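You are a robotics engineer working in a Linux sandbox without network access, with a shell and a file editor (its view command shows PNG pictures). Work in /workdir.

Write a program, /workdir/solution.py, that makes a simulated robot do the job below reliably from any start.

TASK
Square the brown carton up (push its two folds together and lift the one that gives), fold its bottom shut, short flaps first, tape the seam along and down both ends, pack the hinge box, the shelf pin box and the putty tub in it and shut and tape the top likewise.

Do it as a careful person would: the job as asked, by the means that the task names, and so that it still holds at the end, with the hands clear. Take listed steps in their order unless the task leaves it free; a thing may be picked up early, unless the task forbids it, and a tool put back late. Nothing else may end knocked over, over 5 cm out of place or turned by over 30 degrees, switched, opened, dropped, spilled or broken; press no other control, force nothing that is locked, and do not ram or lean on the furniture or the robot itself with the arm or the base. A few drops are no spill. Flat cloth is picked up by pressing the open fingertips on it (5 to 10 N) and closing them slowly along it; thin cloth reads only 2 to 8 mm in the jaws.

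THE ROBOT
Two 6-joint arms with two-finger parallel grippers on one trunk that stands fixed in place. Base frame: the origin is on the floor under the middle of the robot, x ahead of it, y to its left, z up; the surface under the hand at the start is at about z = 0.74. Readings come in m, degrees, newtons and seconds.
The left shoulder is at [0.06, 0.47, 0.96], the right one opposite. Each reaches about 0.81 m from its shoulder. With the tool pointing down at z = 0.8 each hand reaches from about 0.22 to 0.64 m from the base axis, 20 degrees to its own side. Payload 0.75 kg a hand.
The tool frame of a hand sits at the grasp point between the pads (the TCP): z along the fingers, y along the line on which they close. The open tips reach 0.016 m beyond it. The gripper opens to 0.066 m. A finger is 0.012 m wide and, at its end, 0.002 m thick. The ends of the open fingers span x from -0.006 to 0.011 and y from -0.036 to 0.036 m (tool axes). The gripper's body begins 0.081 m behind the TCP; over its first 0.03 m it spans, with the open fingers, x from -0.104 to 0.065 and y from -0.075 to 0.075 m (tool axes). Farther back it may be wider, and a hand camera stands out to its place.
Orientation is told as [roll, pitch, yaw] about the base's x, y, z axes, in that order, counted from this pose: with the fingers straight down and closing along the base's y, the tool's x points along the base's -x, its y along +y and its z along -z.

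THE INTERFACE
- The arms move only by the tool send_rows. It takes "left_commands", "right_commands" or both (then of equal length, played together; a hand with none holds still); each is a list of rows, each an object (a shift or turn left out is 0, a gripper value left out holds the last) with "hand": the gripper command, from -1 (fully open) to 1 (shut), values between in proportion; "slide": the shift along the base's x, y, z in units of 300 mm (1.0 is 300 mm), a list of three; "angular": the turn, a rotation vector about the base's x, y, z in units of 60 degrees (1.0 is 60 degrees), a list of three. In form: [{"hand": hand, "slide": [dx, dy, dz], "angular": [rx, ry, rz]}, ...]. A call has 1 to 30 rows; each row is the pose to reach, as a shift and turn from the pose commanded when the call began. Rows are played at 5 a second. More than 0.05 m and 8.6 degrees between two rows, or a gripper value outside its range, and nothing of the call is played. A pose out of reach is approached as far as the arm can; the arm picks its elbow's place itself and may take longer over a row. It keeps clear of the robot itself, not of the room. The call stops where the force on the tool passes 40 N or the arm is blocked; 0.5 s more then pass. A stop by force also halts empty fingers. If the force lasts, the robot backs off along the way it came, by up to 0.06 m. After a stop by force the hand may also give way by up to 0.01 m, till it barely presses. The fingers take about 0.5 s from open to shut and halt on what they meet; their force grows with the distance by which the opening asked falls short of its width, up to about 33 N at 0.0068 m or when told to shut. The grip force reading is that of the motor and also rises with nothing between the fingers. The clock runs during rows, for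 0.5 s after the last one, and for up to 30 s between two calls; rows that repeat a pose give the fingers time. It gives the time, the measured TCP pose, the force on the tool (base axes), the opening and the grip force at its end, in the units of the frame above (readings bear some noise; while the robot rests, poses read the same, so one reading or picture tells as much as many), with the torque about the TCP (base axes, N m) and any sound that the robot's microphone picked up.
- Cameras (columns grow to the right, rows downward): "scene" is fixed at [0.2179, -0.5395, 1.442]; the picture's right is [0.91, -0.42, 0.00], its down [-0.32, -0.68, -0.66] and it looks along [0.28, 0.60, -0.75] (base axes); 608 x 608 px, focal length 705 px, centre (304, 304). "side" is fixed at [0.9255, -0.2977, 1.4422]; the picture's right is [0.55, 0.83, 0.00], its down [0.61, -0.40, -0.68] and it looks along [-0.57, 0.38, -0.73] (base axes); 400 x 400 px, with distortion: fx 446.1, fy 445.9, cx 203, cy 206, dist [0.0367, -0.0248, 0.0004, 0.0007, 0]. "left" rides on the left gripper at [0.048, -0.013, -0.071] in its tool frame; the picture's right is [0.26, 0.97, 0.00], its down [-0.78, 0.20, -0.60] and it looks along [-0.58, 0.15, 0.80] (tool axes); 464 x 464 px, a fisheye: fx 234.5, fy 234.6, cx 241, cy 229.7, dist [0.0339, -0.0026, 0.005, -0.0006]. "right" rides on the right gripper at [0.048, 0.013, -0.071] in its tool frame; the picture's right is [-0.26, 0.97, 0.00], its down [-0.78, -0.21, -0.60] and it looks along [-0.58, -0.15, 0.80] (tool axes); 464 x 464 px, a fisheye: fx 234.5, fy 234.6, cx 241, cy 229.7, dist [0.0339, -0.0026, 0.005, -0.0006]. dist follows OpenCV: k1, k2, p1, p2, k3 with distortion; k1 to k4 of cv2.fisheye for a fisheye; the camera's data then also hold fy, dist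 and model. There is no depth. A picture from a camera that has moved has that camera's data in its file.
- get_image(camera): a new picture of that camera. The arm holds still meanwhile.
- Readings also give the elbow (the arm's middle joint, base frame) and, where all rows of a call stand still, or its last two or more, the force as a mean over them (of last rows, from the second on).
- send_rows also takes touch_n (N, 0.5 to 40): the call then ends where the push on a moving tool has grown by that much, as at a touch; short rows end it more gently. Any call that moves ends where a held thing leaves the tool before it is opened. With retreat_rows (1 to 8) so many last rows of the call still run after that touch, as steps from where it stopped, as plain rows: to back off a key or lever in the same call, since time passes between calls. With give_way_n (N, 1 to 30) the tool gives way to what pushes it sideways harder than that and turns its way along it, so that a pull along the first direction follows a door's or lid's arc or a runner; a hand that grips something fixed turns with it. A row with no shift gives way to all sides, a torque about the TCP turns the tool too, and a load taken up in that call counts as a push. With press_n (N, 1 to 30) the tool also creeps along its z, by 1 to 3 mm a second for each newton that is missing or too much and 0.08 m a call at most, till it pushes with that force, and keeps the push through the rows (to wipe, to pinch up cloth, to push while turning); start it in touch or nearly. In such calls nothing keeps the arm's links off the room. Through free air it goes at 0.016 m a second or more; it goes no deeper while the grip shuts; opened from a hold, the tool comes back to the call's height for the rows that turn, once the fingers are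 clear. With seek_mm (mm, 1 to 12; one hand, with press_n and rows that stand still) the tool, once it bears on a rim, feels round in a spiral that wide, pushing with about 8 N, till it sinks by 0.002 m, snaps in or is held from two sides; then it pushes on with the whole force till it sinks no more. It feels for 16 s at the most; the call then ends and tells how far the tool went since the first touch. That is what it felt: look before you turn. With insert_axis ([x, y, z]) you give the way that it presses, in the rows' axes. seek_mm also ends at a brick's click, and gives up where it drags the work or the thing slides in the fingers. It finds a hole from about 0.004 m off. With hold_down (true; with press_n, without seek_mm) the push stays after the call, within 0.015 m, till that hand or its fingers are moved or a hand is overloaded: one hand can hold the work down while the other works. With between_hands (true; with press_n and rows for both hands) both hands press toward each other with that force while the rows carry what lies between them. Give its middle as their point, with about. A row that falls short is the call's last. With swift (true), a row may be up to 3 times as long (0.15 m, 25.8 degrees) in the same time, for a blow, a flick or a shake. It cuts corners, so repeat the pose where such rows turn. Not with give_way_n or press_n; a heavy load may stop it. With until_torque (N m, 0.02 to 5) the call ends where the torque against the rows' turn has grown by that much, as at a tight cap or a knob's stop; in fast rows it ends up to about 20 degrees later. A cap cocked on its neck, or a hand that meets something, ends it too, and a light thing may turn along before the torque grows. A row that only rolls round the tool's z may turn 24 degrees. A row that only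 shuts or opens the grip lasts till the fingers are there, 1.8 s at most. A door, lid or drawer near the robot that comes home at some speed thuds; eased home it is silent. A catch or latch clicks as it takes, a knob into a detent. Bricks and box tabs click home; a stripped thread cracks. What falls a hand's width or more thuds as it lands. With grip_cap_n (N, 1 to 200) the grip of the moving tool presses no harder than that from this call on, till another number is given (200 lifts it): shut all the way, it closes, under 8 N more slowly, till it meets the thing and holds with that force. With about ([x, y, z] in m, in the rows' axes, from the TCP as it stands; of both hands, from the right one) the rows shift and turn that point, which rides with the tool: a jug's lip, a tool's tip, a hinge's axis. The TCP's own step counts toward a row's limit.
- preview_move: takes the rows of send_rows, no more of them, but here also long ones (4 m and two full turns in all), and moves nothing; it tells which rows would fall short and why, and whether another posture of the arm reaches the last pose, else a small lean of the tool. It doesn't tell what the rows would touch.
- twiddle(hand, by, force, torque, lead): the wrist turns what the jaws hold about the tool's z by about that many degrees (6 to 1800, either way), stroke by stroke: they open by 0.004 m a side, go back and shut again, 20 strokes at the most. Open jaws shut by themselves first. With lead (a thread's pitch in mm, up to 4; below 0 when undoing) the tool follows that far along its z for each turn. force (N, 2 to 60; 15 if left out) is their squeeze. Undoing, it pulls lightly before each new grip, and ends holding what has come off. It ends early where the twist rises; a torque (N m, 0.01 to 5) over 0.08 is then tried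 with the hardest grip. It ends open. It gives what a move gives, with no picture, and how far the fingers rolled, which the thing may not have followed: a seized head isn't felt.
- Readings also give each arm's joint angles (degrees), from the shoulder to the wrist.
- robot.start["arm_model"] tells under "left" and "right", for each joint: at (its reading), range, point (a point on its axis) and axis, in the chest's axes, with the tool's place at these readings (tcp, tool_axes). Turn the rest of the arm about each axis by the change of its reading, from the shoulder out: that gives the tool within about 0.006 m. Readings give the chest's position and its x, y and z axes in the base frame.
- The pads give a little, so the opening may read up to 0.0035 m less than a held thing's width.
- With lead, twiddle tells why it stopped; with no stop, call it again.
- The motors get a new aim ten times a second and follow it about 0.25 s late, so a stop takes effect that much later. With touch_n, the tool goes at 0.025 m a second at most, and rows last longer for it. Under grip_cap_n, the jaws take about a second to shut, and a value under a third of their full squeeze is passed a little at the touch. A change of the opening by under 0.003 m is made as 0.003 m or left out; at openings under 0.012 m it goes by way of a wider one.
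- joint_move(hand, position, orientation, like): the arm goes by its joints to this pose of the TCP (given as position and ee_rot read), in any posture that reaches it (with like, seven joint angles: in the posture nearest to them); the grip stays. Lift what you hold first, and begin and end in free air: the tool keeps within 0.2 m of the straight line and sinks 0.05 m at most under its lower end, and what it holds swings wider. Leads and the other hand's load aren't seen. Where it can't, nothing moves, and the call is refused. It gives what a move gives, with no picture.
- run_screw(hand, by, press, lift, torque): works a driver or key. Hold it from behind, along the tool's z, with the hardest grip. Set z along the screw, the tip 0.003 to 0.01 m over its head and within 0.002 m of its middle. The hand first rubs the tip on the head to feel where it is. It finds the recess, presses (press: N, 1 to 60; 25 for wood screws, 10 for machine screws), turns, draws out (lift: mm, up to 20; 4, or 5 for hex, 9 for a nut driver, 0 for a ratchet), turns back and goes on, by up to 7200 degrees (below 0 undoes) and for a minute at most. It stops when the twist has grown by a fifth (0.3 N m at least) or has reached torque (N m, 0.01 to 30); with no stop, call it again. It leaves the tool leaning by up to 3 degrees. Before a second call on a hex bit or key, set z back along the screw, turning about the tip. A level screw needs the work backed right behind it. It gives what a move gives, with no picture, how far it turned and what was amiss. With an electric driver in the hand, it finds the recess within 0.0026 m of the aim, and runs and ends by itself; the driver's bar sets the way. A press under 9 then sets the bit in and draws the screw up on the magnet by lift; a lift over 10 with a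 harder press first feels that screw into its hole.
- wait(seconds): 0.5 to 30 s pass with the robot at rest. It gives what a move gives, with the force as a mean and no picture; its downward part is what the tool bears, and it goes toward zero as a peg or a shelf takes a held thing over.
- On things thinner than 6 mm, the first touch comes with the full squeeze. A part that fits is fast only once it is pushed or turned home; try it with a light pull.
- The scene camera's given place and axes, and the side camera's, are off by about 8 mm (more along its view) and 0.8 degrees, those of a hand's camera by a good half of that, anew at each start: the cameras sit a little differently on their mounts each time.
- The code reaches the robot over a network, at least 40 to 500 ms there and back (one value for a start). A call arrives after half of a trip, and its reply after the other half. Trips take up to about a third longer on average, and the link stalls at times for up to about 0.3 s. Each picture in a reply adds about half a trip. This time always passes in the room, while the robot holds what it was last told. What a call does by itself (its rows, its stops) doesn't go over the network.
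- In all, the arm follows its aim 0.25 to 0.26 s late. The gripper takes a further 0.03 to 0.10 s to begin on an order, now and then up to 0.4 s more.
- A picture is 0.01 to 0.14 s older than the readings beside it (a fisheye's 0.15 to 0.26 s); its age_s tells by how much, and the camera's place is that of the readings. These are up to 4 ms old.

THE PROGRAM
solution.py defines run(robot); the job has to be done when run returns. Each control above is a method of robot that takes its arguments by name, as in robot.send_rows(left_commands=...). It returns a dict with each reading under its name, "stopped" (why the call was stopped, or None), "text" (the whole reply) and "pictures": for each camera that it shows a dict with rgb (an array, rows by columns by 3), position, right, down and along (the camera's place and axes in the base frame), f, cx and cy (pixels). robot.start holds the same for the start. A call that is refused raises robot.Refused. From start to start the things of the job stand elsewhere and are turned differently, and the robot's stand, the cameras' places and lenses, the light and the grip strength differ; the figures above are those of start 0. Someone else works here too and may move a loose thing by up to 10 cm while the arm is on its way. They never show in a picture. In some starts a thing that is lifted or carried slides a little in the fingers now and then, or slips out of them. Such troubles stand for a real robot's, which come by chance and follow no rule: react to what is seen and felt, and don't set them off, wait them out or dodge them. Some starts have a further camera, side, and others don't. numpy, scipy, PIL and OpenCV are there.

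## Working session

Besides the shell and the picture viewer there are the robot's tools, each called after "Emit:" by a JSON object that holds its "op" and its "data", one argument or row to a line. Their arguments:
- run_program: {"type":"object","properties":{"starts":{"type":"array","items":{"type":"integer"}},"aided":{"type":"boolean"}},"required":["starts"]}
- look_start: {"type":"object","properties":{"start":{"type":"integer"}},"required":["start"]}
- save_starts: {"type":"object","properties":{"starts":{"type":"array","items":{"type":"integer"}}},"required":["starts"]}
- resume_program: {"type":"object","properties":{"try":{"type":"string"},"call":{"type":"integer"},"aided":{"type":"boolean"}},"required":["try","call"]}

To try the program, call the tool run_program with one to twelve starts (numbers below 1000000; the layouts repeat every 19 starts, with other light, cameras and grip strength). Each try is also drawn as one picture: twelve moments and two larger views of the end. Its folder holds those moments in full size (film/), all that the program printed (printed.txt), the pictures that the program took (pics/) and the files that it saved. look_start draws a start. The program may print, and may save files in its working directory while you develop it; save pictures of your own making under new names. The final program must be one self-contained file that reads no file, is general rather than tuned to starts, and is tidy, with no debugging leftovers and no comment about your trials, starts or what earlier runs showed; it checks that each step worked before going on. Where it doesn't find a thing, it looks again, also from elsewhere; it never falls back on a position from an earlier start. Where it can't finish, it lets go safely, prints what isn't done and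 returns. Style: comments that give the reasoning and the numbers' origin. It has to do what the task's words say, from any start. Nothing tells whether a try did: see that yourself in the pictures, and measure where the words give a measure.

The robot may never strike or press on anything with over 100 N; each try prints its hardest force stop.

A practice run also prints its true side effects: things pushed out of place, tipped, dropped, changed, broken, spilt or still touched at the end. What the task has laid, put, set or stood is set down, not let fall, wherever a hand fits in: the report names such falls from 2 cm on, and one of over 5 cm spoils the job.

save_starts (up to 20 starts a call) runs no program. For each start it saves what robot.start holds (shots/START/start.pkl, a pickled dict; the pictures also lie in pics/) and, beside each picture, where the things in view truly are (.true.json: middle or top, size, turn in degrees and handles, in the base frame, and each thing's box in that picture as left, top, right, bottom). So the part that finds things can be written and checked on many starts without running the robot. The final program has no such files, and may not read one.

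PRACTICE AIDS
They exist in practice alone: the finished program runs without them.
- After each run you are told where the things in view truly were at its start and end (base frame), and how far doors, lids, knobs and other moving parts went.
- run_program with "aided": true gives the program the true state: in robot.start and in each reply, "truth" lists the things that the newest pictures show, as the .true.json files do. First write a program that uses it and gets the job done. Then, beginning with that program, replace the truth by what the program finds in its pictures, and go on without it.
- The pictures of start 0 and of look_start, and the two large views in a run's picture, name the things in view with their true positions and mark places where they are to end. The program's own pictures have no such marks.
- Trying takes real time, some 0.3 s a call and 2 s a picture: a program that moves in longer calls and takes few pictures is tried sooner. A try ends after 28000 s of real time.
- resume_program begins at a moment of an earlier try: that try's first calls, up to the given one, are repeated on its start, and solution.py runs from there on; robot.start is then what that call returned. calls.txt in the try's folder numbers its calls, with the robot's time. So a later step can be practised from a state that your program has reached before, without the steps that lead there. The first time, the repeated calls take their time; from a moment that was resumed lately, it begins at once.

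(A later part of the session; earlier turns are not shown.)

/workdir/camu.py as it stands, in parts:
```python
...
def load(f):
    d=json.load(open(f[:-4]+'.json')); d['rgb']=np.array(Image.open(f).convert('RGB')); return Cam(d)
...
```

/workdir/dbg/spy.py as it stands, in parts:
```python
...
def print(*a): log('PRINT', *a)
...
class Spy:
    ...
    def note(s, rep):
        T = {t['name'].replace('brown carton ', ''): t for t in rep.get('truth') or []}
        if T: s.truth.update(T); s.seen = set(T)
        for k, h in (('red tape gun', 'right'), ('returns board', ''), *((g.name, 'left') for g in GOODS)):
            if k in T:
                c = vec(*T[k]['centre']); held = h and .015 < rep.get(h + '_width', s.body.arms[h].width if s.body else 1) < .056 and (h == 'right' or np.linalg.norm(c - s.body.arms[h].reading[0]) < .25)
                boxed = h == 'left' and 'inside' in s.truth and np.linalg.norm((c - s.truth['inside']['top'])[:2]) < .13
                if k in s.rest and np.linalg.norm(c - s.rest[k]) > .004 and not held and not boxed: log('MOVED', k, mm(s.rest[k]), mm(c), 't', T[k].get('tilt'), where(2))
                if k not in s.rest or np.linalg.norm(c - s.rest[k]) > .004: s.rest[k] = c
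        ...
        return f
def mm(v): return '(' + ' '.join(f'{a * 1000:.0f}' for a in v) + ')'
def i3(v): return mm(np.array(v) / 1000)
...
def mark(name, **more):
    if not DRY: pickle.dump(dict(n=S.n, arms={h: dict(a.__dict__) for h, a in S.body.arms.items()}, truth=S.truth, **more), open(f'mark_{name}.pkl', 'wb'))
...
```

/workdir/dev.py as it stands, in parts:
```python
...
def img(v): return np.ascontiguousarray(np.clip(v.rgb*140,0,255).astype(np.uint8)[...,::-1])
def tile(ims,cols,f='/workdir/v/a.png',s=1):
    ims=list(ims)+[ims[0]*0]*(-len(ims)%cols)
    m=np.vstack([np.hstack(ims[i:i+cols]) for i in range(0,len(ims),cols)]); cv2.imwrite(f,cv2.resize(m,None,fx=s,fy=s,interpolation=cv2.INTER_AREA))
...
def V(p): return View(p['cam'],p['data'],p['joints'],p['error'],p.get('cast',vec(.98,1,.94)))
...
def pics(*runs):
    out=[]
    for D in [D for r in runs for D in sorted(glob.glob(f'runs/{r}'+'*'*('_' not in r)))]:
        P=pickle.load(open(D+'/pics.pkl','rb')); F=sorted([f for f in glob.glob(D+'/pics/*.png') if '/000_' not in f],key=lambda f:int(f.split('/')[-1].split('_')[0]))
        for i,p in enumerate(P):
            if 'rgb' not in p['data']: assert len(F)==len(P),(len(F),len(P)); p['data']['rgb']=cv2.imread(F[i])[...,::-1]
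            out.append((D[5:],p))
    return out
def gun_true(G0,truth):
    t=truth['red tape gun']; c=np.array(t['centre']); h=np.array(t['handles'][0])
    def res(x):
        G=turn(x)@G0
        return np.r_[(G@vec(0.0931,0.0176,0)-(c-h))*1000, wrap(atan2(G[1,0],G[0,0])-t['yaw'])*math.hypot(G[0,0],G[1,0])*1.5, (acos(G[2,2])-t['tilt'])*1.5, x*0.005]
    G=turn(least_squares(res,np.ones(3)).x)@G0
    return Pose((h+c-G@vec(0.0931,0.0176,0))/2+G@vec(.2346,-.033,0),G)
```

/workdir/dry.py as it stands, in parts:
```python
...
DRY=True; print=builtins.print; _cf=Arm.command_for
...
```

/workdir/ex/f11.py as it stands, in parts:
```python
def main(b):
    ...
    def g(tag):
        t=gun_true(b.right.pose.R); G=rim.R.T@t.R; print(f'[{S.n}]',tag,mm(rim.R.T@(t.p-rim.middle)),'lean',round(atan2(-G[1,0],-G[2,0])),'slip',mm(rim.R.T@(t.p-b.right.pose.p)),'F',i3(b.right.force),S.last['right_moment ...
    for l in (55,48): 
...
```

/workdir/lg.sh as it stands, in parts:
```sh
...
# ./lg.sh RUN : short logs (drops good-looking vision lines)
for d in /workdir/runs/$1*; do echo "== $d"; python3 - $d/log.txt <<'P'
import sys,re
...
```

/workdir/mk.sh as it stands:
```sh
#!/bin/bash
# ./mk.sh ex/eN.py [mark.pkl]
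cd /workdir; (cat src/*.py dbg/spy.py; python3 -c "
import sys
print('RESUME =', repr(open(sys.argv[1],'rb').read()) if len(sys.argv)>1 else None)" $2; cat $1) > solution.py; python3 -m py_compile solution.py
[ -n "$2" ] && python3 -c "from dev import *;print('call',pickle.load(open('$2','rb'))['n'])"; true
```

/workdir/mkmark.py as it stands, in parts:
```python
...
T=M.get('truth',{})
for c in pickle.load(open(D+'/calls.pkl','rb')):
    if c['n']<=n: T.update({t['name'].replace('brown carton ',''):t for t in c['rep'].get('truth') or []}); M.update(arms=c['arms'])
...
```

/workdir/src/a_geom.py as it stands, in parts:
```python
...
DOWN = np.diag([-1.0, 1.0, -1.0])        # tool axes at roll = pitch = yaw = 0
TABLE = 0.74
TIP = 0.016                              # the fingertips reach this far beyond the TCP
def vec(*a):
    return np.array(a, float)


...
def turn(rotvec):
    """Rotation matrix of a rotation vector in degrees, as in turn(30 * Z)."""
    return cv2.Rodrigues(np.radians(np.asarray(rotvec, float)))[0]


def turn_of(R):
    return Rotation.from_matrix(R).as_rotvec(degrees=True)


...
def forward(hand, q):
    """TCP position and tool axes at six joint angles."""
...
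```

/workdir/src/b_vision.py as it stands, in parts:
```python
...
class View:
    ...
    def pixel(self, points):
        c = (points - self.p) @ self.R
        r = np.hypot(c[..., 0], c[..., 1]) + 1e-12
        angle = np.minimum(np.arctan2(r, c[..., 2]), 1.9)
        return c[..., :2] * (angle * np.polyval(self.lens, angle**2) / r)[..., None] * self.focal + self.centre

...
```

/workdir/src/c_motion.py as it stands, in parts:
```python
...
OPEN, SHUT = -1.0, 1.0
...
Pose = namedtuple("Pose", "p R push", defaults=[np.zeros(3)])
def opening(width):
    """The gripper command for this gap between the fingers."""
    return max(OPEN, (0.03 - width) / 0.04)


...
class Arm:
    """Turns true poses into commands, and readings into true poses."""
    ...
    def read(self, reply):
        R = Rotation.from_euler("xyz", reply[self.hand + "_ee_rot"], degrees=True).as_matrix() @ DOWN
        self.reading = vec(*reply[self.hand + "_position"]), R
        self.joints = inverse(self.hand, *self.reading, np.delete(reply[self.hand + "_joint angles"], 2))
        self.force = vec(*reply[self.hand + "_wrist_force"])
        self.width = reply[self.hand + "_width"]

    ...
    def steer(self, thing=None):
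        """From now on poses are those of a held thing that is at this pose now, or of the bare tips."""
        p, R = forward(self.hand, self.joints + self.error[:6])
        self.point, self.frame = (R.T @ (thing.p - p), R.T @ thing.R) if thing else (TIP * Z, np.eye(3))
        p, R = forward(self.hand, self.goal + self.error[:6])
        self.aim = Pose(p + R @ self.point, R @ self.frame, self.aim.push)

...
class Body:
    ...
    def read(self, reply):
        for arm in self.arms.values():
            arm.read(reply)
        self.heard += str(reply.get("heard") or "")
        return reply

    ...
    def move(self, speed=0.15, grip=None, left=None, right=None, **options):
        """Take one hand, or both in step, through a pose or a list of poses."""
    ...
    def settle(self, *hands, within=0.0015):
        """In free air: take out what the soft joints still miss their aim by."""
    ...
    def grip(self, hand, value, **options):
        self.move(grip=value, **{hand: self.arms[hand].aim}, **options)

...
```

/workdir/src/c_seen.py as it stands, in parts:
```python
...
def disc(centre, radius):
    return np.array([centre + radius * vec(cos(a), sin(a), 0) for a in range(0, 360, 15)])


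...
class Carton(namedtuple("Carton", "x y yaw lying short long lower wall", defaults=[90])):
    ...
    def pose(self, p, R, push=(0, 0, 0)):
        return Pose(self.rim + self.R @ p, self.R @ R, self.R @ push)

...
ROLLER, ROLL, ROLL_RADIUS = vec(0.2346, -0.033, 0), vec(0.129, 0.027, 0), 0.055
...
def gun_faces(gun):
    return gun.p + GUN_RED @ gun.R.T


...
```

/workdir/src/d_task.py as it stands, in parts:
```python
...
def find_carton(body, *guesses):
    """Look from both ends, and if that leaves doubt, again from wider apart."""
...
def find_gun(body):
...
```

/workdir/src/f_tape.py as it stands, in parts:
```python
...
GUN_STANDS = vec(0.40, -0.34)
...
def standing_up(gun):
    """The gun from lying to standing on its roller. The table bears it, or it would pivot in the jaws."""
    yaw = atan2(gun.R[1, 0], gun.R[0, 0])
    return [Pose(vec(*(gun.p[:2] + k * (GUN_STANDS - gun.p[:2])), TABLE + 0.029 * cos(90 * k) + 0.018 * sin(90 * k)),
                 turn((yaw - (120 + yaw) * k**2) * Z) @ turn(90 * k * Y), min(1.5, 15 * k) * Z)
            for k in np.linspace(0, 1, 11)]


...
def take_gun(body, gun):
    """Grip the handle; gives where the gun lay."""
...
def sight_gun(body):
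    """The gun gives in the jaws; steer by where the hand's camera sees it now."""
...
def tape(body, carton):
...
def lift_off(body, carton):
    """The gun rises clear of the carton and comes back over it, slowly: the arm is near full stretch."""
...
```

View /workdir/v/a.png

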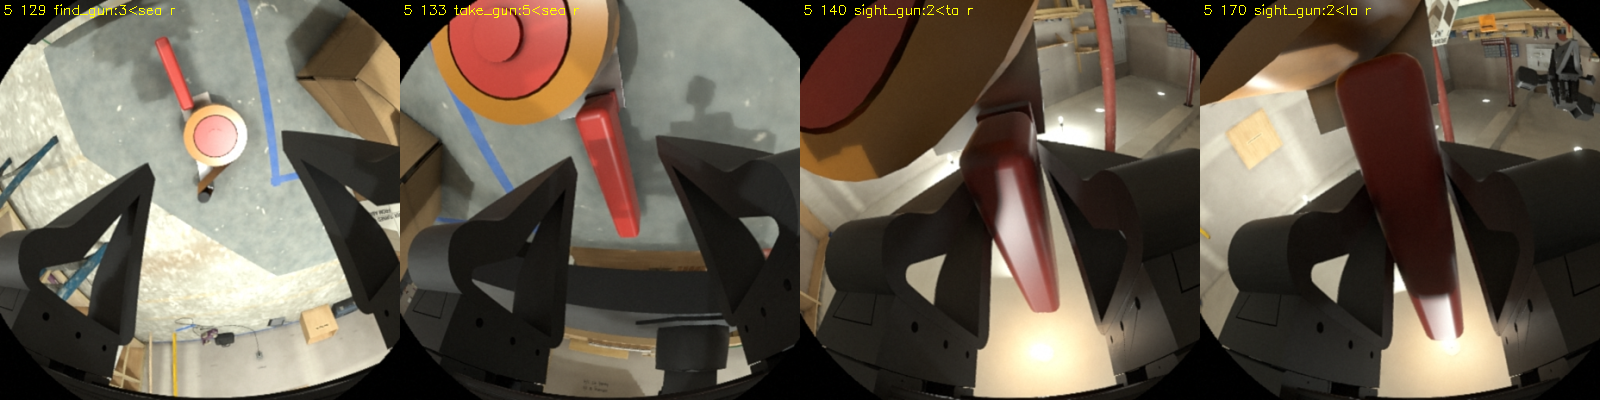

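```bash
cd /workdir && cat > gunlog.py <<'E'
"""python3 gunlog.py RUN_start lo hi : gun pose in the jaws (truth)"""
from dev import *
def mm(v): return '(' + ' '.join(f'{a * 1000:.0f}' for a in v) + ')'
D=sorted(glob.glob('/workdir/runs/'+sys.argv[1]+'*'))[-1]; lo,hi=map(int,sys.argv[2:4])
for c in pickle.load(open(D+'/calls.pkl','rb')):
    r=c['rep']; T={t['name'].replace('brown carton ',''):t for t in r.get('truth') or []}
    if lo<=c['n']<=hi and 'red tape gun' in T and 'pause' not in c['where']:
        a=Arm('right'); a.__dict__.update(c['arms']['right']); a.read(r)
        p,R=forward('right',a.joints+a.error[:6]); tip=p+TIP*R[:,2]
        g=gun_true(a.pose.R if np.linalg.norm(a.point)>.1 else np.eye(3),T); H=R@DOWN@turn(180*Z)
        C=turn((T['inside']['yaw']-90)*Z) if 'inside' in T else C
        print(c['n'],c['where'].split('<')[0][-12:],'tip',mm(g.R.T@(tip-g.p)+ROLLER),'rot',mm(turn_of(H.T@g.R)/1000),f"w{a.width*1000:.1f} g{r['right_grip_force']:.0f}",'F',mm(C.T@a.force/1000),'M',mm(H.T@vec(*r['right_moment'])/10),r.get('heard') or '')
E
python3 gunlog.py 053_start6 243 273; echo; python3 gunlog.py 054_start5 135 151;echo; python3 gunlog.py 054_start7 167 190
```

```text
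243 grip:1 tip (43 2 -21) rot (-5 -8 1) w22.0 g33 F (3 -2 9) M (-38 32 4) 
244 seal:8 tip (45 -0 -22) rot (-3 -5 0) w21.7 g33 F (5 -5 -9) M (-20 12 -6) 
245 seal:8 tip (46 -1 -20) rot (-3 -4 0) w21.7 g33 F (1 -2 -4) M (0 -16 -9) 
246 tape:1 tip (46 -2 -19) rot (1 -4 0) w21.7 g33 F (-1 -2 -8) M (-4 13 -7) 
249 tape:3 tip (46 -0 -19) rot (-2 -4 0) w21.7 g33 F (-0 -1 -7) M (-4 15 -3) 
250 settle:8 tip (46 -0 -19) rot (-2 -4 0) w21.7 g33 F (-0 -1 -7) M (-5 12 -4) 
253 tape:7 tip (46 0 -19) rot (-2 -4 0) w21.7 g33 F (0 0 -7) M (-3 10 -4) 
254 _first_end:2 tip (46 -0 -19) rot (-1 -4 0) w21.7 g33 F (1 -1 -1) M (-1 -12 3) 
255 _first_end:4 tip (45 -0 -19) rot (-1 -2 7) w23.2 g33 F (5 -5 -7) M (-5 18 83) 
256 _first_end:6 tip (44 -1 -19) rot (1 -0 8) w23.2 g33 F (1 -6 -10) M (-17 -3 92) rip
257 _first_end:6 tip (45 -0 -19) rot (-1 -1 8) w23.2 g33 F (1 -5 -10) M (-12 26 94) rip
258 _first_end:6 tip (44 -1 -19) rot (1 -0 8) w23.2 g33 F (2 -6 -10) M (-13 26 96) rip
259 _first_end:7 tip (44 -1 -20) rot (-0 -0 0) w21.7 g33 F (2 -0 -10) M (-3 14 -1) 
260 _first_end:8 tip (43 -1 -20) rot (2 -1 -1) w21.7 g33 F (-2 -2 6) M (1 2 -36) rip
261 tape:10 tip (43 0 -20) rot (-0 -2 -1) w21.7 g33 F (-3 -1 6) M (2 -4 -34) 
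262 tape:11 tip (43 -0 -20) rot (-0 -2 -1) w21.7 g32 F (-2 -2 6) M (1 3 -31) 
263 tape:12 tip (43 -1 -20) rot (1 -2 -1) w21.7 g33 F (-2 -2 6) M (2 -3 -29) 
264 tape:13 tip (42 -0 -19) rot (0 -7 1) w21.7 g33 F (-3 -4 8) M (-22 7 70) rip, rip, rip, rip
265 tape:13 tip (42 -0 -18) rot (1 -7 1) w21.7 g33 F (-3 -4 8) M (-12 4 80) rip
266 n_last_end:2 tip (41 0 -18) rot (1 -8 2) w21.7 g32 F (-5 -6 2) M (-29 -4 45) 
267 n_last_end:3 tip (41 -1 -17) rot (3 -12 -5) w22.9 g33 F (1 6 -2) M (-6 -14 -92) rip
268 n_last_end:4 tip (40 -0 -17) rot (2 -13 -5) w22.6 g33 F (-0 6 -1) M (-5 -15 -94) rip
269 n_last_end:5 tip (40 -1 -18) rot (4 -12 -5) w22.6 g33 F (4 10 -5) M (-4 -23 -88) 
270 n_last_end:6 tip (40 -0 -18) rot (2 -12 -5) w22.6 g33 F (5 11 -6) M (27 -21 -50) snap
271 n_last_end:7 tip (40 -1 -17) rot (2 -11 -6) w22.6 g33 F (-6 -6 -2) M (29 0 -23) 
272 lift_off:6 tip (40 -0 -18) rot (2 -11 -5) w22.6 g34 F (-0 1 -7) M (25 -0 -23) 
273 lift_off:7 tip (43 0 -20) rot (-3 -6 -3) w22.3 g33 F (3 0 -5) M (3 19 -7) 

135 grip:1 tip (41 4 -24) rot (-6 -8 0) w21.8 g28 F (1 -1 6) M (-23 22 -2) 
136 seal:8 tip (43 -1 -28) rot (-11 -4 -0) w21.8 g28 F (4 -4 -8) M (-16 15 -15) 
137 seal:8 tip (44 -4 -24) rot (-6 -3 -1) w21.8 g28 F (1 -2 -1) M (1 -16 -9) 
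138 tape:1 tip (42 -5 -23) rot (-7 -4 -0) w21.8 g28 F (-6 1 -5) M (-4 13 -7) 
141 tape:3 tip (42 -6 -22) rot (-6 -4 -0) w21.8 g28 F (-4 -0 -4) M (-1 -6 -8) 
144 tape:7 tip (43 -4 -24) rot (-9 -4 -0) w21.8 g28 F (-3 1 -4) M (-3 -3 -7) 
145 _first_end:2 tip (43 -5 -23) rot (-5 -4 0) w21.8 g28 F (-0 -0 -1) M (-2 -16 -4) 
146 _first_end:4 tip (43 -5 -26) rot (-4 6 8) w23.6 g28 F (1 -5 -5) M (-0 33 68) 
147 _first_end:6 tip (43 -5 -25) rot (-1 8 9) w23.8 g28 F (1 -4 -10) M (-1 26 71) 
148 _first_end:6 tip (43 -6 -25) rot (-2 8 10) w23.9 g28 F (1 -5 -8) M (1 13 68) 
149 _first_end:6 tip (43 -6 -25) rot (-1 8 9) w23.9 g28 F (2 -3 -10) M (2 33 68) 
150 _first_end:7 tip (43 -7 -24) rot (2 13 0) w21.7 g28 F (2 -0 -8) M (-0 -5 -1) 
151 _first_end:8 tip (42 -7 -24) rot (4 19 3) w22.1 g28 F (-6 -5 -4) M (6 -9 58) 

167 grip:1 tip (40 0 -23) rot (-7 -8 0) w22.0 g32 F (-2 2 2) M (-22 -24 -0) 
168 seal:8 tip (45 -1 -21) rot (-4 -3 1) w21.6 g32 F (5 -5 -9) M (-17 18 -10) 
169 seal:8 tip (44 2 -19) rot (-6 -3 1) w21.6 g32 F (1 -2 -6) M (4 -15 -12) 
170 tape:1 tip (44 3 -20) rot (-8 -3 0) w21.6 g32 F (-6 0 -5) M (-1 15 -4) 
173 tape:3 tip (44 3 -20) rot (-8 -3 0) w21.6 g32 F (-5 0 -4) M (-4 15 -2) 
174 settle:8 tip (44 3 -20) rot (-8 -3 0) w21.6 g32 F (-4 0 -4) M (1 11 -7) 
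177 tape:7 tip (44 3 -20) rot (-6 -3 1) w21.6 g32 F (-5 1 -4) M (-5 12 -5) 
178 _first_end:2 tip (45 3 -20) rot (-8 -3 1) w21.6 g32 F (-0 -0 -0) M (-4 -14 -2) 
179 _first_end:4 tip (44 1 -20) rot (1 6 8) w23.4 g33 F (-1 -6 -2) M (7 27 80) 
180 _first_end:6 tip (44 1 -21) rot (0 6 10) w23.8 g33 F (2 -6 -9) M (1 32 95) rip
181 _first_end:6 tip (44 1 -21) rot (0 6 9) w23.8 g33 F (2 -6 -9) M (4 30 91) rip
182 _first_end:6 tip (44 1 -20) rot (-1 6 10) w23.8 g33 F (2 -5 -10) M (-4 31 96) rip
183 _first_end:7 tip (43 1 -20) rot (3 10 1) w21.6 g33 F (2 0 -8) M (9 1 -8) 
184 _first_end:8 tip (43 1 -21) rot (1 10 0) w21.6 g32 F (-4 -2 6) M (-9 -7 -34) 
185 tape:10 tip (43 1 -20) rot (2 10 -0) w21.6 g33 F (-5 -2 7) M (-4 -3 -35) 
186 tape:11 tip (43 0 -20) rot (2 10 -0) w21.6 g33 F (-3 -2 6) M (-2 2 -34) 
187 tape:12 tip (43 2 -20) rot (1 10 0) w21.6 g33 F (-2 -2 7) M (-0 16 -32) 
188 tape:13 tip (43 0 -20) rot (3 11 6) w22.7 g34 F (-7 -6 5) M (13 0 94) snap
189 tape:13 tip (43 0 -20) rot (4 12 8) w23.0 g33 F (-6 -6 4) M (18 15 96) 
190 n_last_end:2 tip (43 1 -20) rot (3 10 5) w22.3 g33 F (-7 -8 0) M (-7 -2 -3) 
```

```bash
cd /workdir
cat > ex/g1.py <<'E'
def deepen_grip(body, by):
    R = turn(-135 * Z) @ turn(90 * Y) @ turn(-40 * Z)
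    body.move(0.06, right=Pose(vec(*GUN_STANDS, TABLE + 0.025), R, 3 * Z))
    sight_gun(body)
    body.move(0.03, right=Pose(vec(*GUN_STANDS, TABLE + 0.012), R))
    gun = body.right.pose
    body.right.steer()
    body.grip("right", opening(0.028))
    p, H, _ = body.right.aim
    body.move(0.03, right=Pose(p - by * R[:, 2] + .008 * R[:, 0], H))
    body.settle("right")
    body.grip("right", SHUT)
    body.right.steer(gun)
def main(b):
    c = M['c'] if DRY else find_carton(b, M['c'])
    gun = take_gun(b, find_gun(b))
    b.move(0.08, right=standing_up(gun))
    deepen_grip(b, .025)
    mark('deep', c=c, gun=gun)
    tape(b, c)
    lift_off(b, c)
E
./mk.sh ex/g1.py runs/054_start5/mark_126.pkl; python3 dry.py -v y=-.05 | sed -n 5,20p | cut -c1-200
```

```text
call 126
<131> grip:1<take_gun:11 R lim5 7 R(16 23 125 -168 -42 -7)
<132> main:3<run:10 R lim5 6, R lim6 8, Rgun/table 2 R(-1 27 115 -98 -87 38)
<133> main:3<run:10 Rgun/table 6 R(-6 24 143 -61 -92 13)
<134> deepen_grip:2<main:4 Rgun/table -2 R(-13 32 133 -53 -81 52)
<135> deepen_grip:4<main:4 Rgun/table -15 R(-13 35 132 -52 -83 50)
<136> grip:1<deepen_grip:7  R(-13 35 132 -52 -83 50)
<137> deepen_grip:9<main:4 Rcam/roll 8 R(-9 37 130 -48 -82 50)
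<138> grip:1<deepen_grip:11 Rcam/roll 8 R(-9 37 130 -48 -82 50)
<139> tape:1<main:6 Rgun/table -4 R(36 11 108 3 -38 -5)
<140> tape:3<main:6  L(56 23 73 -2 54 7)
<141> tape:7<main:6  L(56 26 82 -3 43 8)
<142> tape_up_first_end:2<tape:8  R(40 21 113 7 -53 -2)
<143> tape_up_first_end:4<tape:8  R(43 21 113 12 -53 -5)
<144> tape_up_first_end:6<tape:8  R(43 18 112 13 -50 -7)
<145> tape_up_first_end:6<tape:8  R(43 16 112 14 -47 -8)
<146> tape_up_first_end:6<tape:8  R(43 13 111 15 -44 -9)
```

Emit:
{"op": "resume_program", "data": {
  "try": "054_start5",
  "call": 126,
  "aided": true
}}

```text
start 5: the program ran to its end; ended at 399 s after 61 calls; force stops 2, the hardest at 40 N; side effects: carton tape gun is still touched; picture: runs/055_start5/film.png
truly, at the start (base frame, m): hinge box middle [0.45, 0.321, 0.77], turned -87.0 degrees; brown carton inside top [0.395, -0.131, 0.818], turned 87.0 degrees; shelf pin box middle [0.361, 0.31, 0.767], turned -79.0 degrees; putty tub middle [0.276, 0.3, 0.772], turned -83.0 degrees; returns board middle [0.365, 0.311, 0.746], turned -83.0 degrees; brown carton left top flap middle [0.263, -0.158, 0.748], turned to 0.0 degrees (shut 90.0, open 0.0); brown carton front top flap middle [0.262, -0.123, 0.742], turned to 0.0 degrees (shut 90.0, open 0.0); brown carton right wall middle [0.361, 0.057, 0.744], turned to 2.0 degrees (shut 90.0, open 0.0); brown carton left wall middle [0.348, -0.163, 0.748], turned to 2.0 degrees (shut 90.0, open 0.0); brown carton right top flap middle [0.276, 0.062, 0.744], turned to -0.0 degrees (shut 90.0, open 0.0); brown carton back top flap middle [0.27, 0.027, 0.751], turned to 0.0 degrees (shut 90.0, open 0.0); brown carton back wall middle [0.359, 0.022, 0.751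], turned to 178.0 degrees (shut 90.0, open 0.0); brown carton back bottom flap middle [0.448, 0.016, 0.751], turned to 0.0 degrees (shut 90.0, open 0.0); brown carton left bottom flap middle [0.433, -0.168, 0.748], turned to 0.0 degrees (shut 90.0, open 0.0); brown carton front bottom flap middle [0.439, -0.133, 0.742], turned to 0.0 degrees (shut 90.0, open 0.0); red tape gun middle [0.438, -0.333, 0.769], turned 5.0 degrees
truly, at the end (base frame, m): brown carton middle [0.45, 0.039, 0.866], turned 132.0 degrees; hinge box middle [0.45, 0.321, 0.77], turned -87.0 degrees; brown carton inside top [0.392, -0.012, 0.911], turned 132.0 degrees; shelf pin box middle [0.361, 0.31, 0.767], turned -79.0 degrees; putty tub middle [0.276, 0.3, 0.772], turned -83.0 degrees; red tape gun middle [0.275, 0.147, 1.041], turned -44.0 degrees; brown carton front bottom flap middle [0.427, 0.019, 0.941], turned to 52.1 degrees (shut 90.0, open 0.0); brown carton right bottom flap middle [0.343, 0.043, 0.915], turned to 87.2 degrees (shut 90.0, open 0.0); brown carton back bottom flap middle [0.357, -0.044, 0.942], turned to 49.2 degrees (shut 90.0, open 0.0); brown carton right wall middle [0.318, 0.072, 0.866], turned to 90.1 degrees (shut 90.0, open 0.0); brown carton left bottom flap middle [0.441, -0.067, 0.915], turned to 87.0 degrees (shut 90.0, open 0.0); brown carton back wall middle [0.335, -0.063, 0.866], turned to 89.9 degrees (shut 90.0, open 0.0); brown carton left wall middle [0.466, -0.096, 0.866], turned to 90.1 degrees (shut 90.0, open 0.0); brown carton front top flap middle [0.449, 0.039, 0.778], turned to 0.4 degrees (shut 90.0, open 0.0); brown carton right top flap middle [0.318, 0.072, 0.782], turned to -0.0 degrees (shut 90.0, open 0.0); brown carton back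 top flap middle [0.335, -0.063, 0.778], turned to 0.4 degrees (shut 90.0, open 0.0)
truly, parts that move: brown carton left top flap turns from 90 (shut) to 0 (open) degrees: 0 at the start, 0 to 0 on the way, 0 at the end; brown carton front top flap turns from 90 (shut) to 0 (open) degrees: 0 at the start, -0.4 to 4 on the way, 0.4 at the end; brown carton right wall turns from 90 (shut) to 0 (open) degrees: 2 at the start, 2 to 135 on the way, 90.1 at the end; brown carton left wall turns from 90 (shut) to 0 (open) degrees: 2 at the start, 2 to 135 on the way, 90.1 at the end; brown carton right top flap turns from 90 (shut) to 0 (open) degrees: -0 at the start, -0 to -0 on the way, -0 at the end; brown carton back top flap turns from 90 (shut) to 0 (open) degrees: 0 at the start, 0 to 2.1 on the way, 0.4 at the end; brown carton back wall turns from 90 (shut) to 0 (open) degrees: 178 at the start, 45 to 178 on the way, 89.9 at the end; brown carton back bottom flap turns from 90 (shut) to 0 (open) degrees: 0 at the start, -1.2 to 90.3 on the way, 49.2 at the end
[185] PRINT Backing off: stopped in row 3 (right hand): the force on the tool passed its limit at 40 N (the readings are from after the stop); the commanded pose is now the measured one
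```

```bash
cd /workdir; cut -c1-130 runs/055_start5/log.txt; python3 gunlog.py 055 139 180 | grep -v "tape:"
```

```text
[130] main:1 (387 -7) 39  s85 l50 w90 err(-3 1 -1) q0.75 BB=49 FB=50 LB=87 RB=87
[133] find_gun:3 (580 -370) 5 q0.82 err(-3 1 0)
[137] take_gun:5 (582 -371) 4 q0.78 err(-2 0 -0)
[145] sight_gun:4<deepen_grip:3 moved (-0 -2 -7) q0.36 err(1 -6 8)
[156] sight_gun:4<tape:2 moved (27 19 -55) q0.53 err(3 3 -13)
[162]   roll (-150 -58) (-19 -145 -55) -7 slip (-13 2 5) F (-1 0 -3) 
[163]   roll (-126 -58) (13 -126 -72) 4 slip (24 -24 -7) F (3 -6 -3) 
[164]   roll (-126 -40) (8 -127 -53) 5 slip (21 -28 -8) F (2 -6 -9) rip
[165]   roll (-126 -20) (6 -126 -35) 5 slip (19 -28 -8) F (1 -5 -9) rip
[166]   roll (-126 0) (4 -127 -15) 5 slip (20 -30 -9) F (2 -5 -10) rip
[167]   roll (-112 23) (30 -96 22) -6 slip (40 -3 -2) F (1 0 -7) 
[168]   roll (-80 12) (36 -61 15) -4 slip (45 3 2) F (-3 -2 6) 
[173]   roll (100 12) (34 57 15) 36 slip (33 -16 2) F (-5 -8 4) BB=53 snap
[174]   roll (105 12) (26 92 13) 67 slip (28 -13 5) F (-5 -8 0) BB=53
[175]   roll (126 -3) (52 126 -32) 53 slip (38 6 -19) F (-7 -2 -3) BB=53
[176]   roll (126 -18) (52 127 -51) 52 slip (39 8 -20) F (5 12 -4) BB=53
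[177]   roll (126 -34) (52 127 -78) 47 slip (40 12 -21) F (11 18 -7) BB=53
[178]   roll (126 -34) (51 132 -70) 39 slip (39 13 -18) F (9 16 -6) BB=50 W=92
[179]   roll (137 -34) (36 151 -55) 42 slip (33 2 -11) F (-4 -5 -3) BB=49 W=92
[181] STOP lift_off:7<main:7 stopped in row 3 (right hand): the force on the tool passed its limit at 40 N (the readings are from
[181] PRINT Backing off: stopped in row 3 (right hand): the force on the tool passed its limit at 40 N (the readings are from afte
[182] KEY lift_off:6<main:7 right hand out of reach, app : row 9 (row 9: the arm is stretched; short by 0.01 m and 1.0 degrees)
[182] PRINT Backing off: right hand out of reach, approached as far as the arm can
[185] STOP lift_off:7<main:7 stopped in row 3 (right hand): the force on the tool passed its limit at 40 N (the readings are from
[185] PRINT Backing off: stopped in row 3 (right hand): the force on the tool passed its limit at 40 N (the readings are from afte
139 settle:8 tip (42 2 -22) rot (-11 -8 -0) w40.8 g0 F (1 -1 3) M (-2 16 -1) 
140 grip:1 tip (42 4 -24) rot (-6 -8 -0) w21.8 g28 F (-1 1 3) M (-16 -32 -3) 
141 main:3 tip (44 -2 -28) rot (-7 -4 -0) w21.8 g28 F (5 -4 -9) M (-16 16 -10) 
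142 main:3 tip (45 -5 -25) rot (-5 -3 -0) w21.8 g28 F (2 -2 -1) M (1 -15 -5) 
143 eepen_grip:2 tip (47 -2 -22) rot (-7 -4 -1) w21.8 g28 F (-2 3 -1) M (-17 11 12) 
146 eepen_grip:4 tip (47 -2 -22) rot (-7 -4 -1) w21.8 g28 F (-1 2 3) M (13 -10 -28) 
147 grip:1 tip (41 23 23) rot (170 26 4) w31.8 g0 F (-1 2 2) M (9 -3 1) 
148 eepen_grip:9 tip (44 18 33) rot (162 25 11) w31.1 g26 F (-3 1 5) M (-4 -13 -6) 
149 settle:8 tip (44 18 33) rot (163 24 11) w31.0 g26 F (3 -4 6) M (1 12 1) 
150 settle:8 tip (43 17 34) rot (162 25 11) w31.0 g26 F (3 -5 6) M (-26 24 7) 
151 settle:8 tip (44 18 34) rot (163 25 10) w31.0 g25 F (3 -7 7) M (-1 14 15) 
152 settle:8 tip (44 18 33) rot (163 25 10) w30.8 g26 F (2 -5 8) M (-21 45 12) 
153 grip:1 tip (44 18 33) rot (163 25 10) w30.8 g26 F (1 -4 9) M (-19 36 6) 
158 settle:8 tip (43 -9 -33) rot (-2 4 1) w24.1 g27 F (-4 0 -4) M (1 16 -8) 
162 _first_end:2 tip (45 -9 -34) rot (-3 4 1) w24.1 g27 F (-1 0 -3) M (-4 25 -5) 
163 _first_end:4 tip (43 -7 -36) rot (2 16 8) w21.0 g28 F (3 -6 -3) M (6 25 102) 
164 _first_end:6 tip (43 -6 -36) rot (-0 15 9) w21.2 g28 F (2 -6 -9) M (14 45 101) rip
165 _first_end:6 tip (43 -5 -36) rot (-2 15 10) w21.4 g28 F (1 -5 -9) M (15 43 104) rip
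166 _first_end:6 tip (42 -6 -36) rot (-0 15 10) w21.5 g28 F (2 -5 -10) M (17 40 106) rip
167 _first_end:7 tip (44 -8 -34) rot (4 19 0) w18.4 g26 F (1 0 -7) M (5 12 -2) 
168 _first_end:8 tip (45 -10 -34) rot (7 19 -3) w18.6 g27 F (-3 -2 6) M (-13 3 -41) 
174 n_last_end:2 tip (39 -3 -38) rot (3 17 4) w19.3 g28 F (-5 -8 0) M (-7 8 27) 
175 n_last_end:3 tip (38 -6 -38) rot (5 17 -6) w19.7 g28 F (-7 -2 -3) M (-38 4 -98) 
176 n_last_end:4 tip (38 -6 -37) rot (5 17 -6) w19.7 g28 F (5 12 -4) M (-46 -1 -101) 
177 n_last_end:5 tip (39 -6 -37) rot (5 17 -7) w20.2 g27 F (11 18 -7) M (-26 -8 -107) 
178 n_last_end:6 tip (39 -6 -37) rot (4 17 -7) w20.3 g28 F (9 16 -6) M (12 -2 -64) 
179 n_last_end:7 tip (38 -8 -37) rot (6 16 -3) w18.6 g26 F (-4 -5 -3) M (4 2 -33) 
180 lift_off:6 tip (37 -7 -38) rot (6 16 -3) w18.5 g26 F (7 8 -8) M (1 6 -26) 
```

```bash
cd /workdir
python3 - <<'E'
from dev import *
ims=[]
for D,p in pics('053_start6','054_start5','054_start7','054_start8','055'):
    if p['tag'].startswith('tape:5') and len(ims)<8 and p['n']<260: ims.append(cv2.resize(img(V(p)),(400,400),interpolation=cv2.INTER_AREA))
    if p['tag'].startswith('sight_gun:2<tape') and len(ims)<8 and p['n']<260:
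        g=gun_true(p['poses']['right'].R,p['truth']); v=V(p); i=img(v)
        for f in list(gun_faces(g))+[g.p+(disc(ROLL+z*Z,r)-ROLLER)@g.R.T for z,r in ((.024,.055),(-.024,.055))]: cv2.polylines(i,[np.int32(v.pixel(f))],True,(0,255,0))
        ims.append(cv2.resize(i,(400,400),interpolation=cv2.INTER_AREA))
tile(ims,4)
E
```

```text
Traceback (most recent call last):
  File "<stdin>", line 3, in <module>
  File "/workdir/dev.py", line 33, in pics
    if 'rgb' not in p['data']: assert len(F)==len(P),(len(F),len(P)); p['data']['rgb']=cv2.imread(F[i])[...,::-1]
                                      ^^^^^^^^^^^^^^
AssertionError: (8, 7)
```

View /workdir/v/a.png

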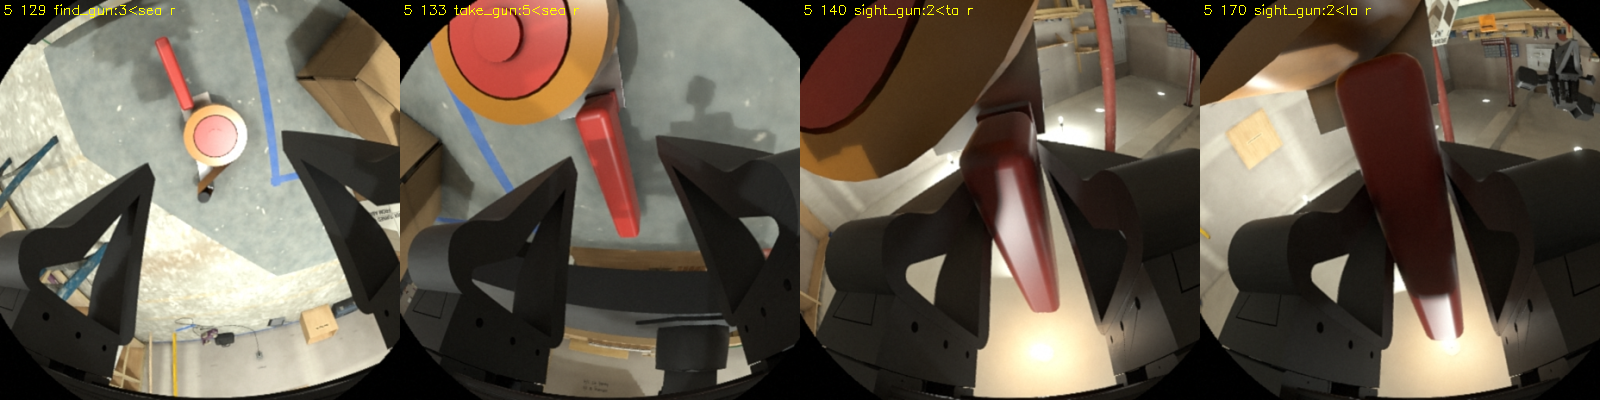

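```bash
cd /workdir && ls runs/055_start5/pics/*.png | xargs -n1 basename | tr '\n' ' '; sed -i "s/assert len(F)==len(P),(len(F),len(P)); p\['data'\]\['rgb'\]=cv2.imread(F\[i\])/p['data']['rgb']=cv2.imread(F[i-len(P)])/" dev.py; python3 - <<'E'
from dev import *
ims=[]
for D,p in pics('053_start6','054_start5','054_start7','054_start8','055'):
    if p['tag'].startswith('tape:5') and len(ims)<8 and p['n']<260: ims.append(cv2.resize(img(V(p)),(400,400),interpolation=cv2.INTER_AREA))
    if p['tag'].startswith('sight_gun:2<tape') and len(ims)<8 and p['n']<260:
        g=gun_true(p['poses']['right'].R,p['truth']); v=V(p); i=img(v)
        for f in list(gun_faces(g))+[g.p+(disc(ROLL+z*Z,r)-ROLLER)@g.R.T for z,r in ((.024,.055),(-.024,.055))]: cv2.polylines(i,[np.int32(v.pixel(f))],True,(0,255,0))
        ims.append(cv2.resize(i,(400,400),interpolation=cv2.INTER_AREA))
tile(ims,4)
E
```

```text
157_right.png 160_left.png 161_right.png 165_right.png 169_right.png 178_right.png 190_right.png 194_left.png 
```

View /workdir/v/a.png

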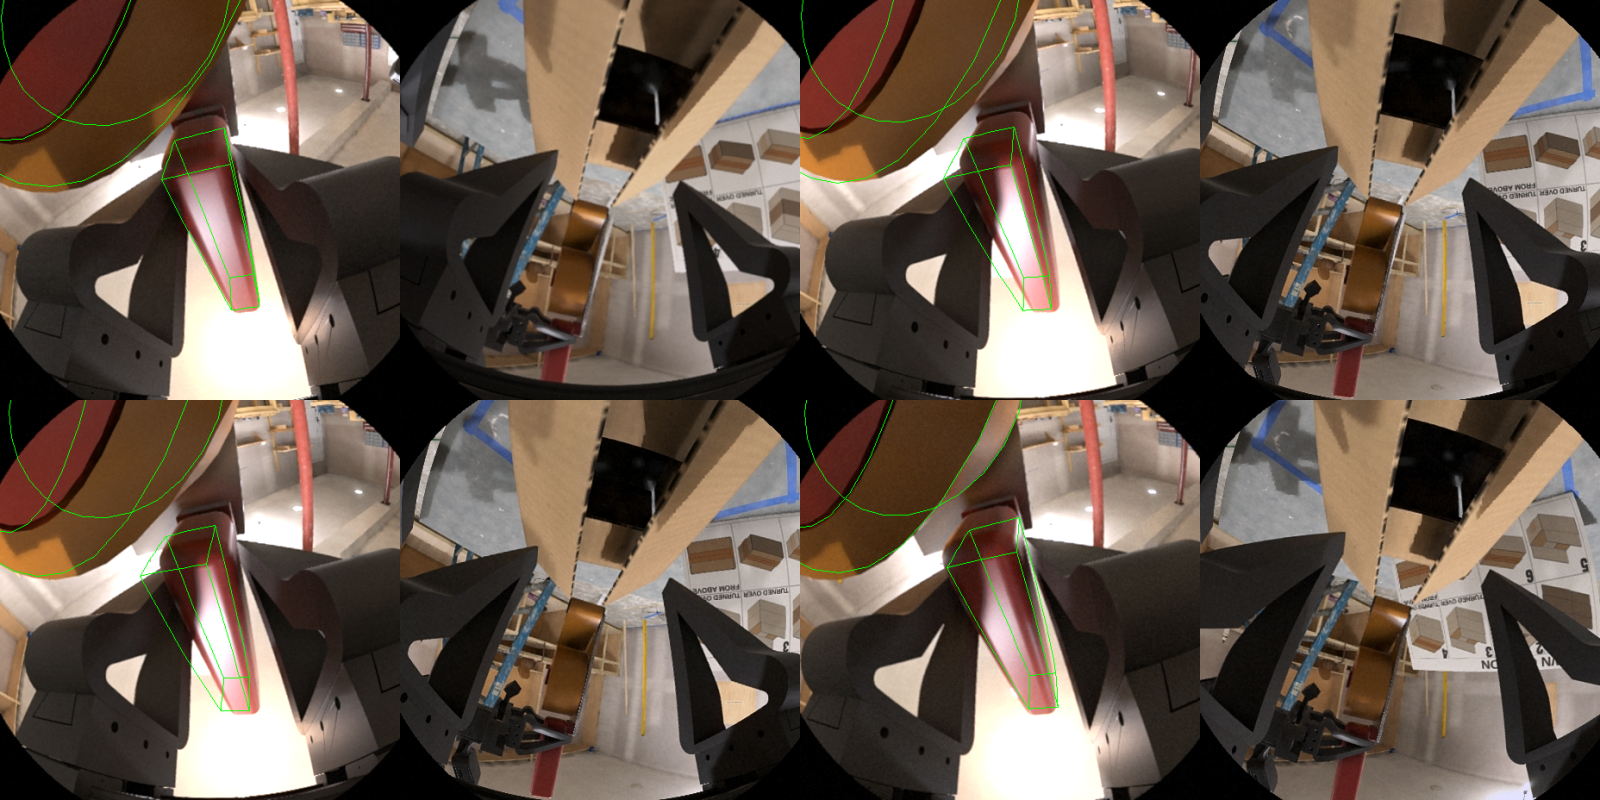

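```bash
cd /workdir
python3 - <<'E'
from dev import *
for D,lo,hi in (('055_start5',179,186),('053_start6',271,275)):
  for c in pickle.load(open(f'runs/{D}/calls.pkl','rb')):
    if lo<=c['n']<=hi: print(c['n'],c['where'][:12],np.delete(c['rep']['right_joint angles'],2),c['rep']['right_wrist_force'])
ims=[]
P=[(D,p) for D,p in pics('053_start6','054_start5','054_start7') if p['tag'].startswith('sight_gun:2<tape') or p['tag'].startswith('take_gun')]
for D,p in P[:2]+P[-1:]:
    v=V(p); i=np.uint8(255*np.clip(v.rgb/1.6,0,1)**.55)[...,::-1]; ims.append(cv2.resize(i[0:380,0:330],None,fx=1.6,fy=1.6))
tile(ims,3)
E
```

```text
179 tape_down_la [  91.8   56.6   42.5   79.3  -65.8 -119.2] [-0.2, -6.6, -3.4]
180 lift_off:6<m [  91.6   57.9   22.9   89.1  -64.8 -141.2] [-0.3, 10.4, -7.8]
181 lift_off:7<m [  90.1   56.3   33.8   87.9  -63.5 -133.3] [0.9, -5.3, -5.4]
182 lift_off:6<m [  90.3   59.4   16.8   94.2  -64.5 -146.6] [0.2, -3.3, -4.2]
183 jump:7<lift_ [  90.3   58.5   21.9   94.1  -64.6 -143. ] [1.0, -0.6, -5.7]
184 lift_off:6<m [  90.3   58.3   21.9   94.8  -64.7 -145.1] [-0.8, 16.2, -9.7]
185 lift_off:7<m [  89.3   56.9   29.6   93.7  -63.1 -138.7] [0.2, -9.9, -4.9]
186 jump:7<lift_ [  89.5   56.9   29.3   94.2  -63.1 -138.7] [0.1, -4.1, -4.5]
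271 tape_down_la [ 90.4  40.5  78.2  64.7 -61.8 -95.7] [-0.8, -8.2, -2.1]
272 lift_off:6<s [  90.2   33.3   69.7   74.5  -55.4 -113.8] [-0.9, 0.9, -7.4]
273 lift_off:7<s [ 33.6  -7.4 116.9   2.8 -23.9  -0.6] [1.9, 2.1, -5.4]
274 lift_off:7<s [ 30.9  -7.4 116.9  -3.5 -23.9   6.6] [-5.1, -2.6, -5.8]
275 lift_off:10< [ 30.9  -7.3 116.8  -3.7 -23.9   6.6] [-4.4, -2.2, -3.8]
```

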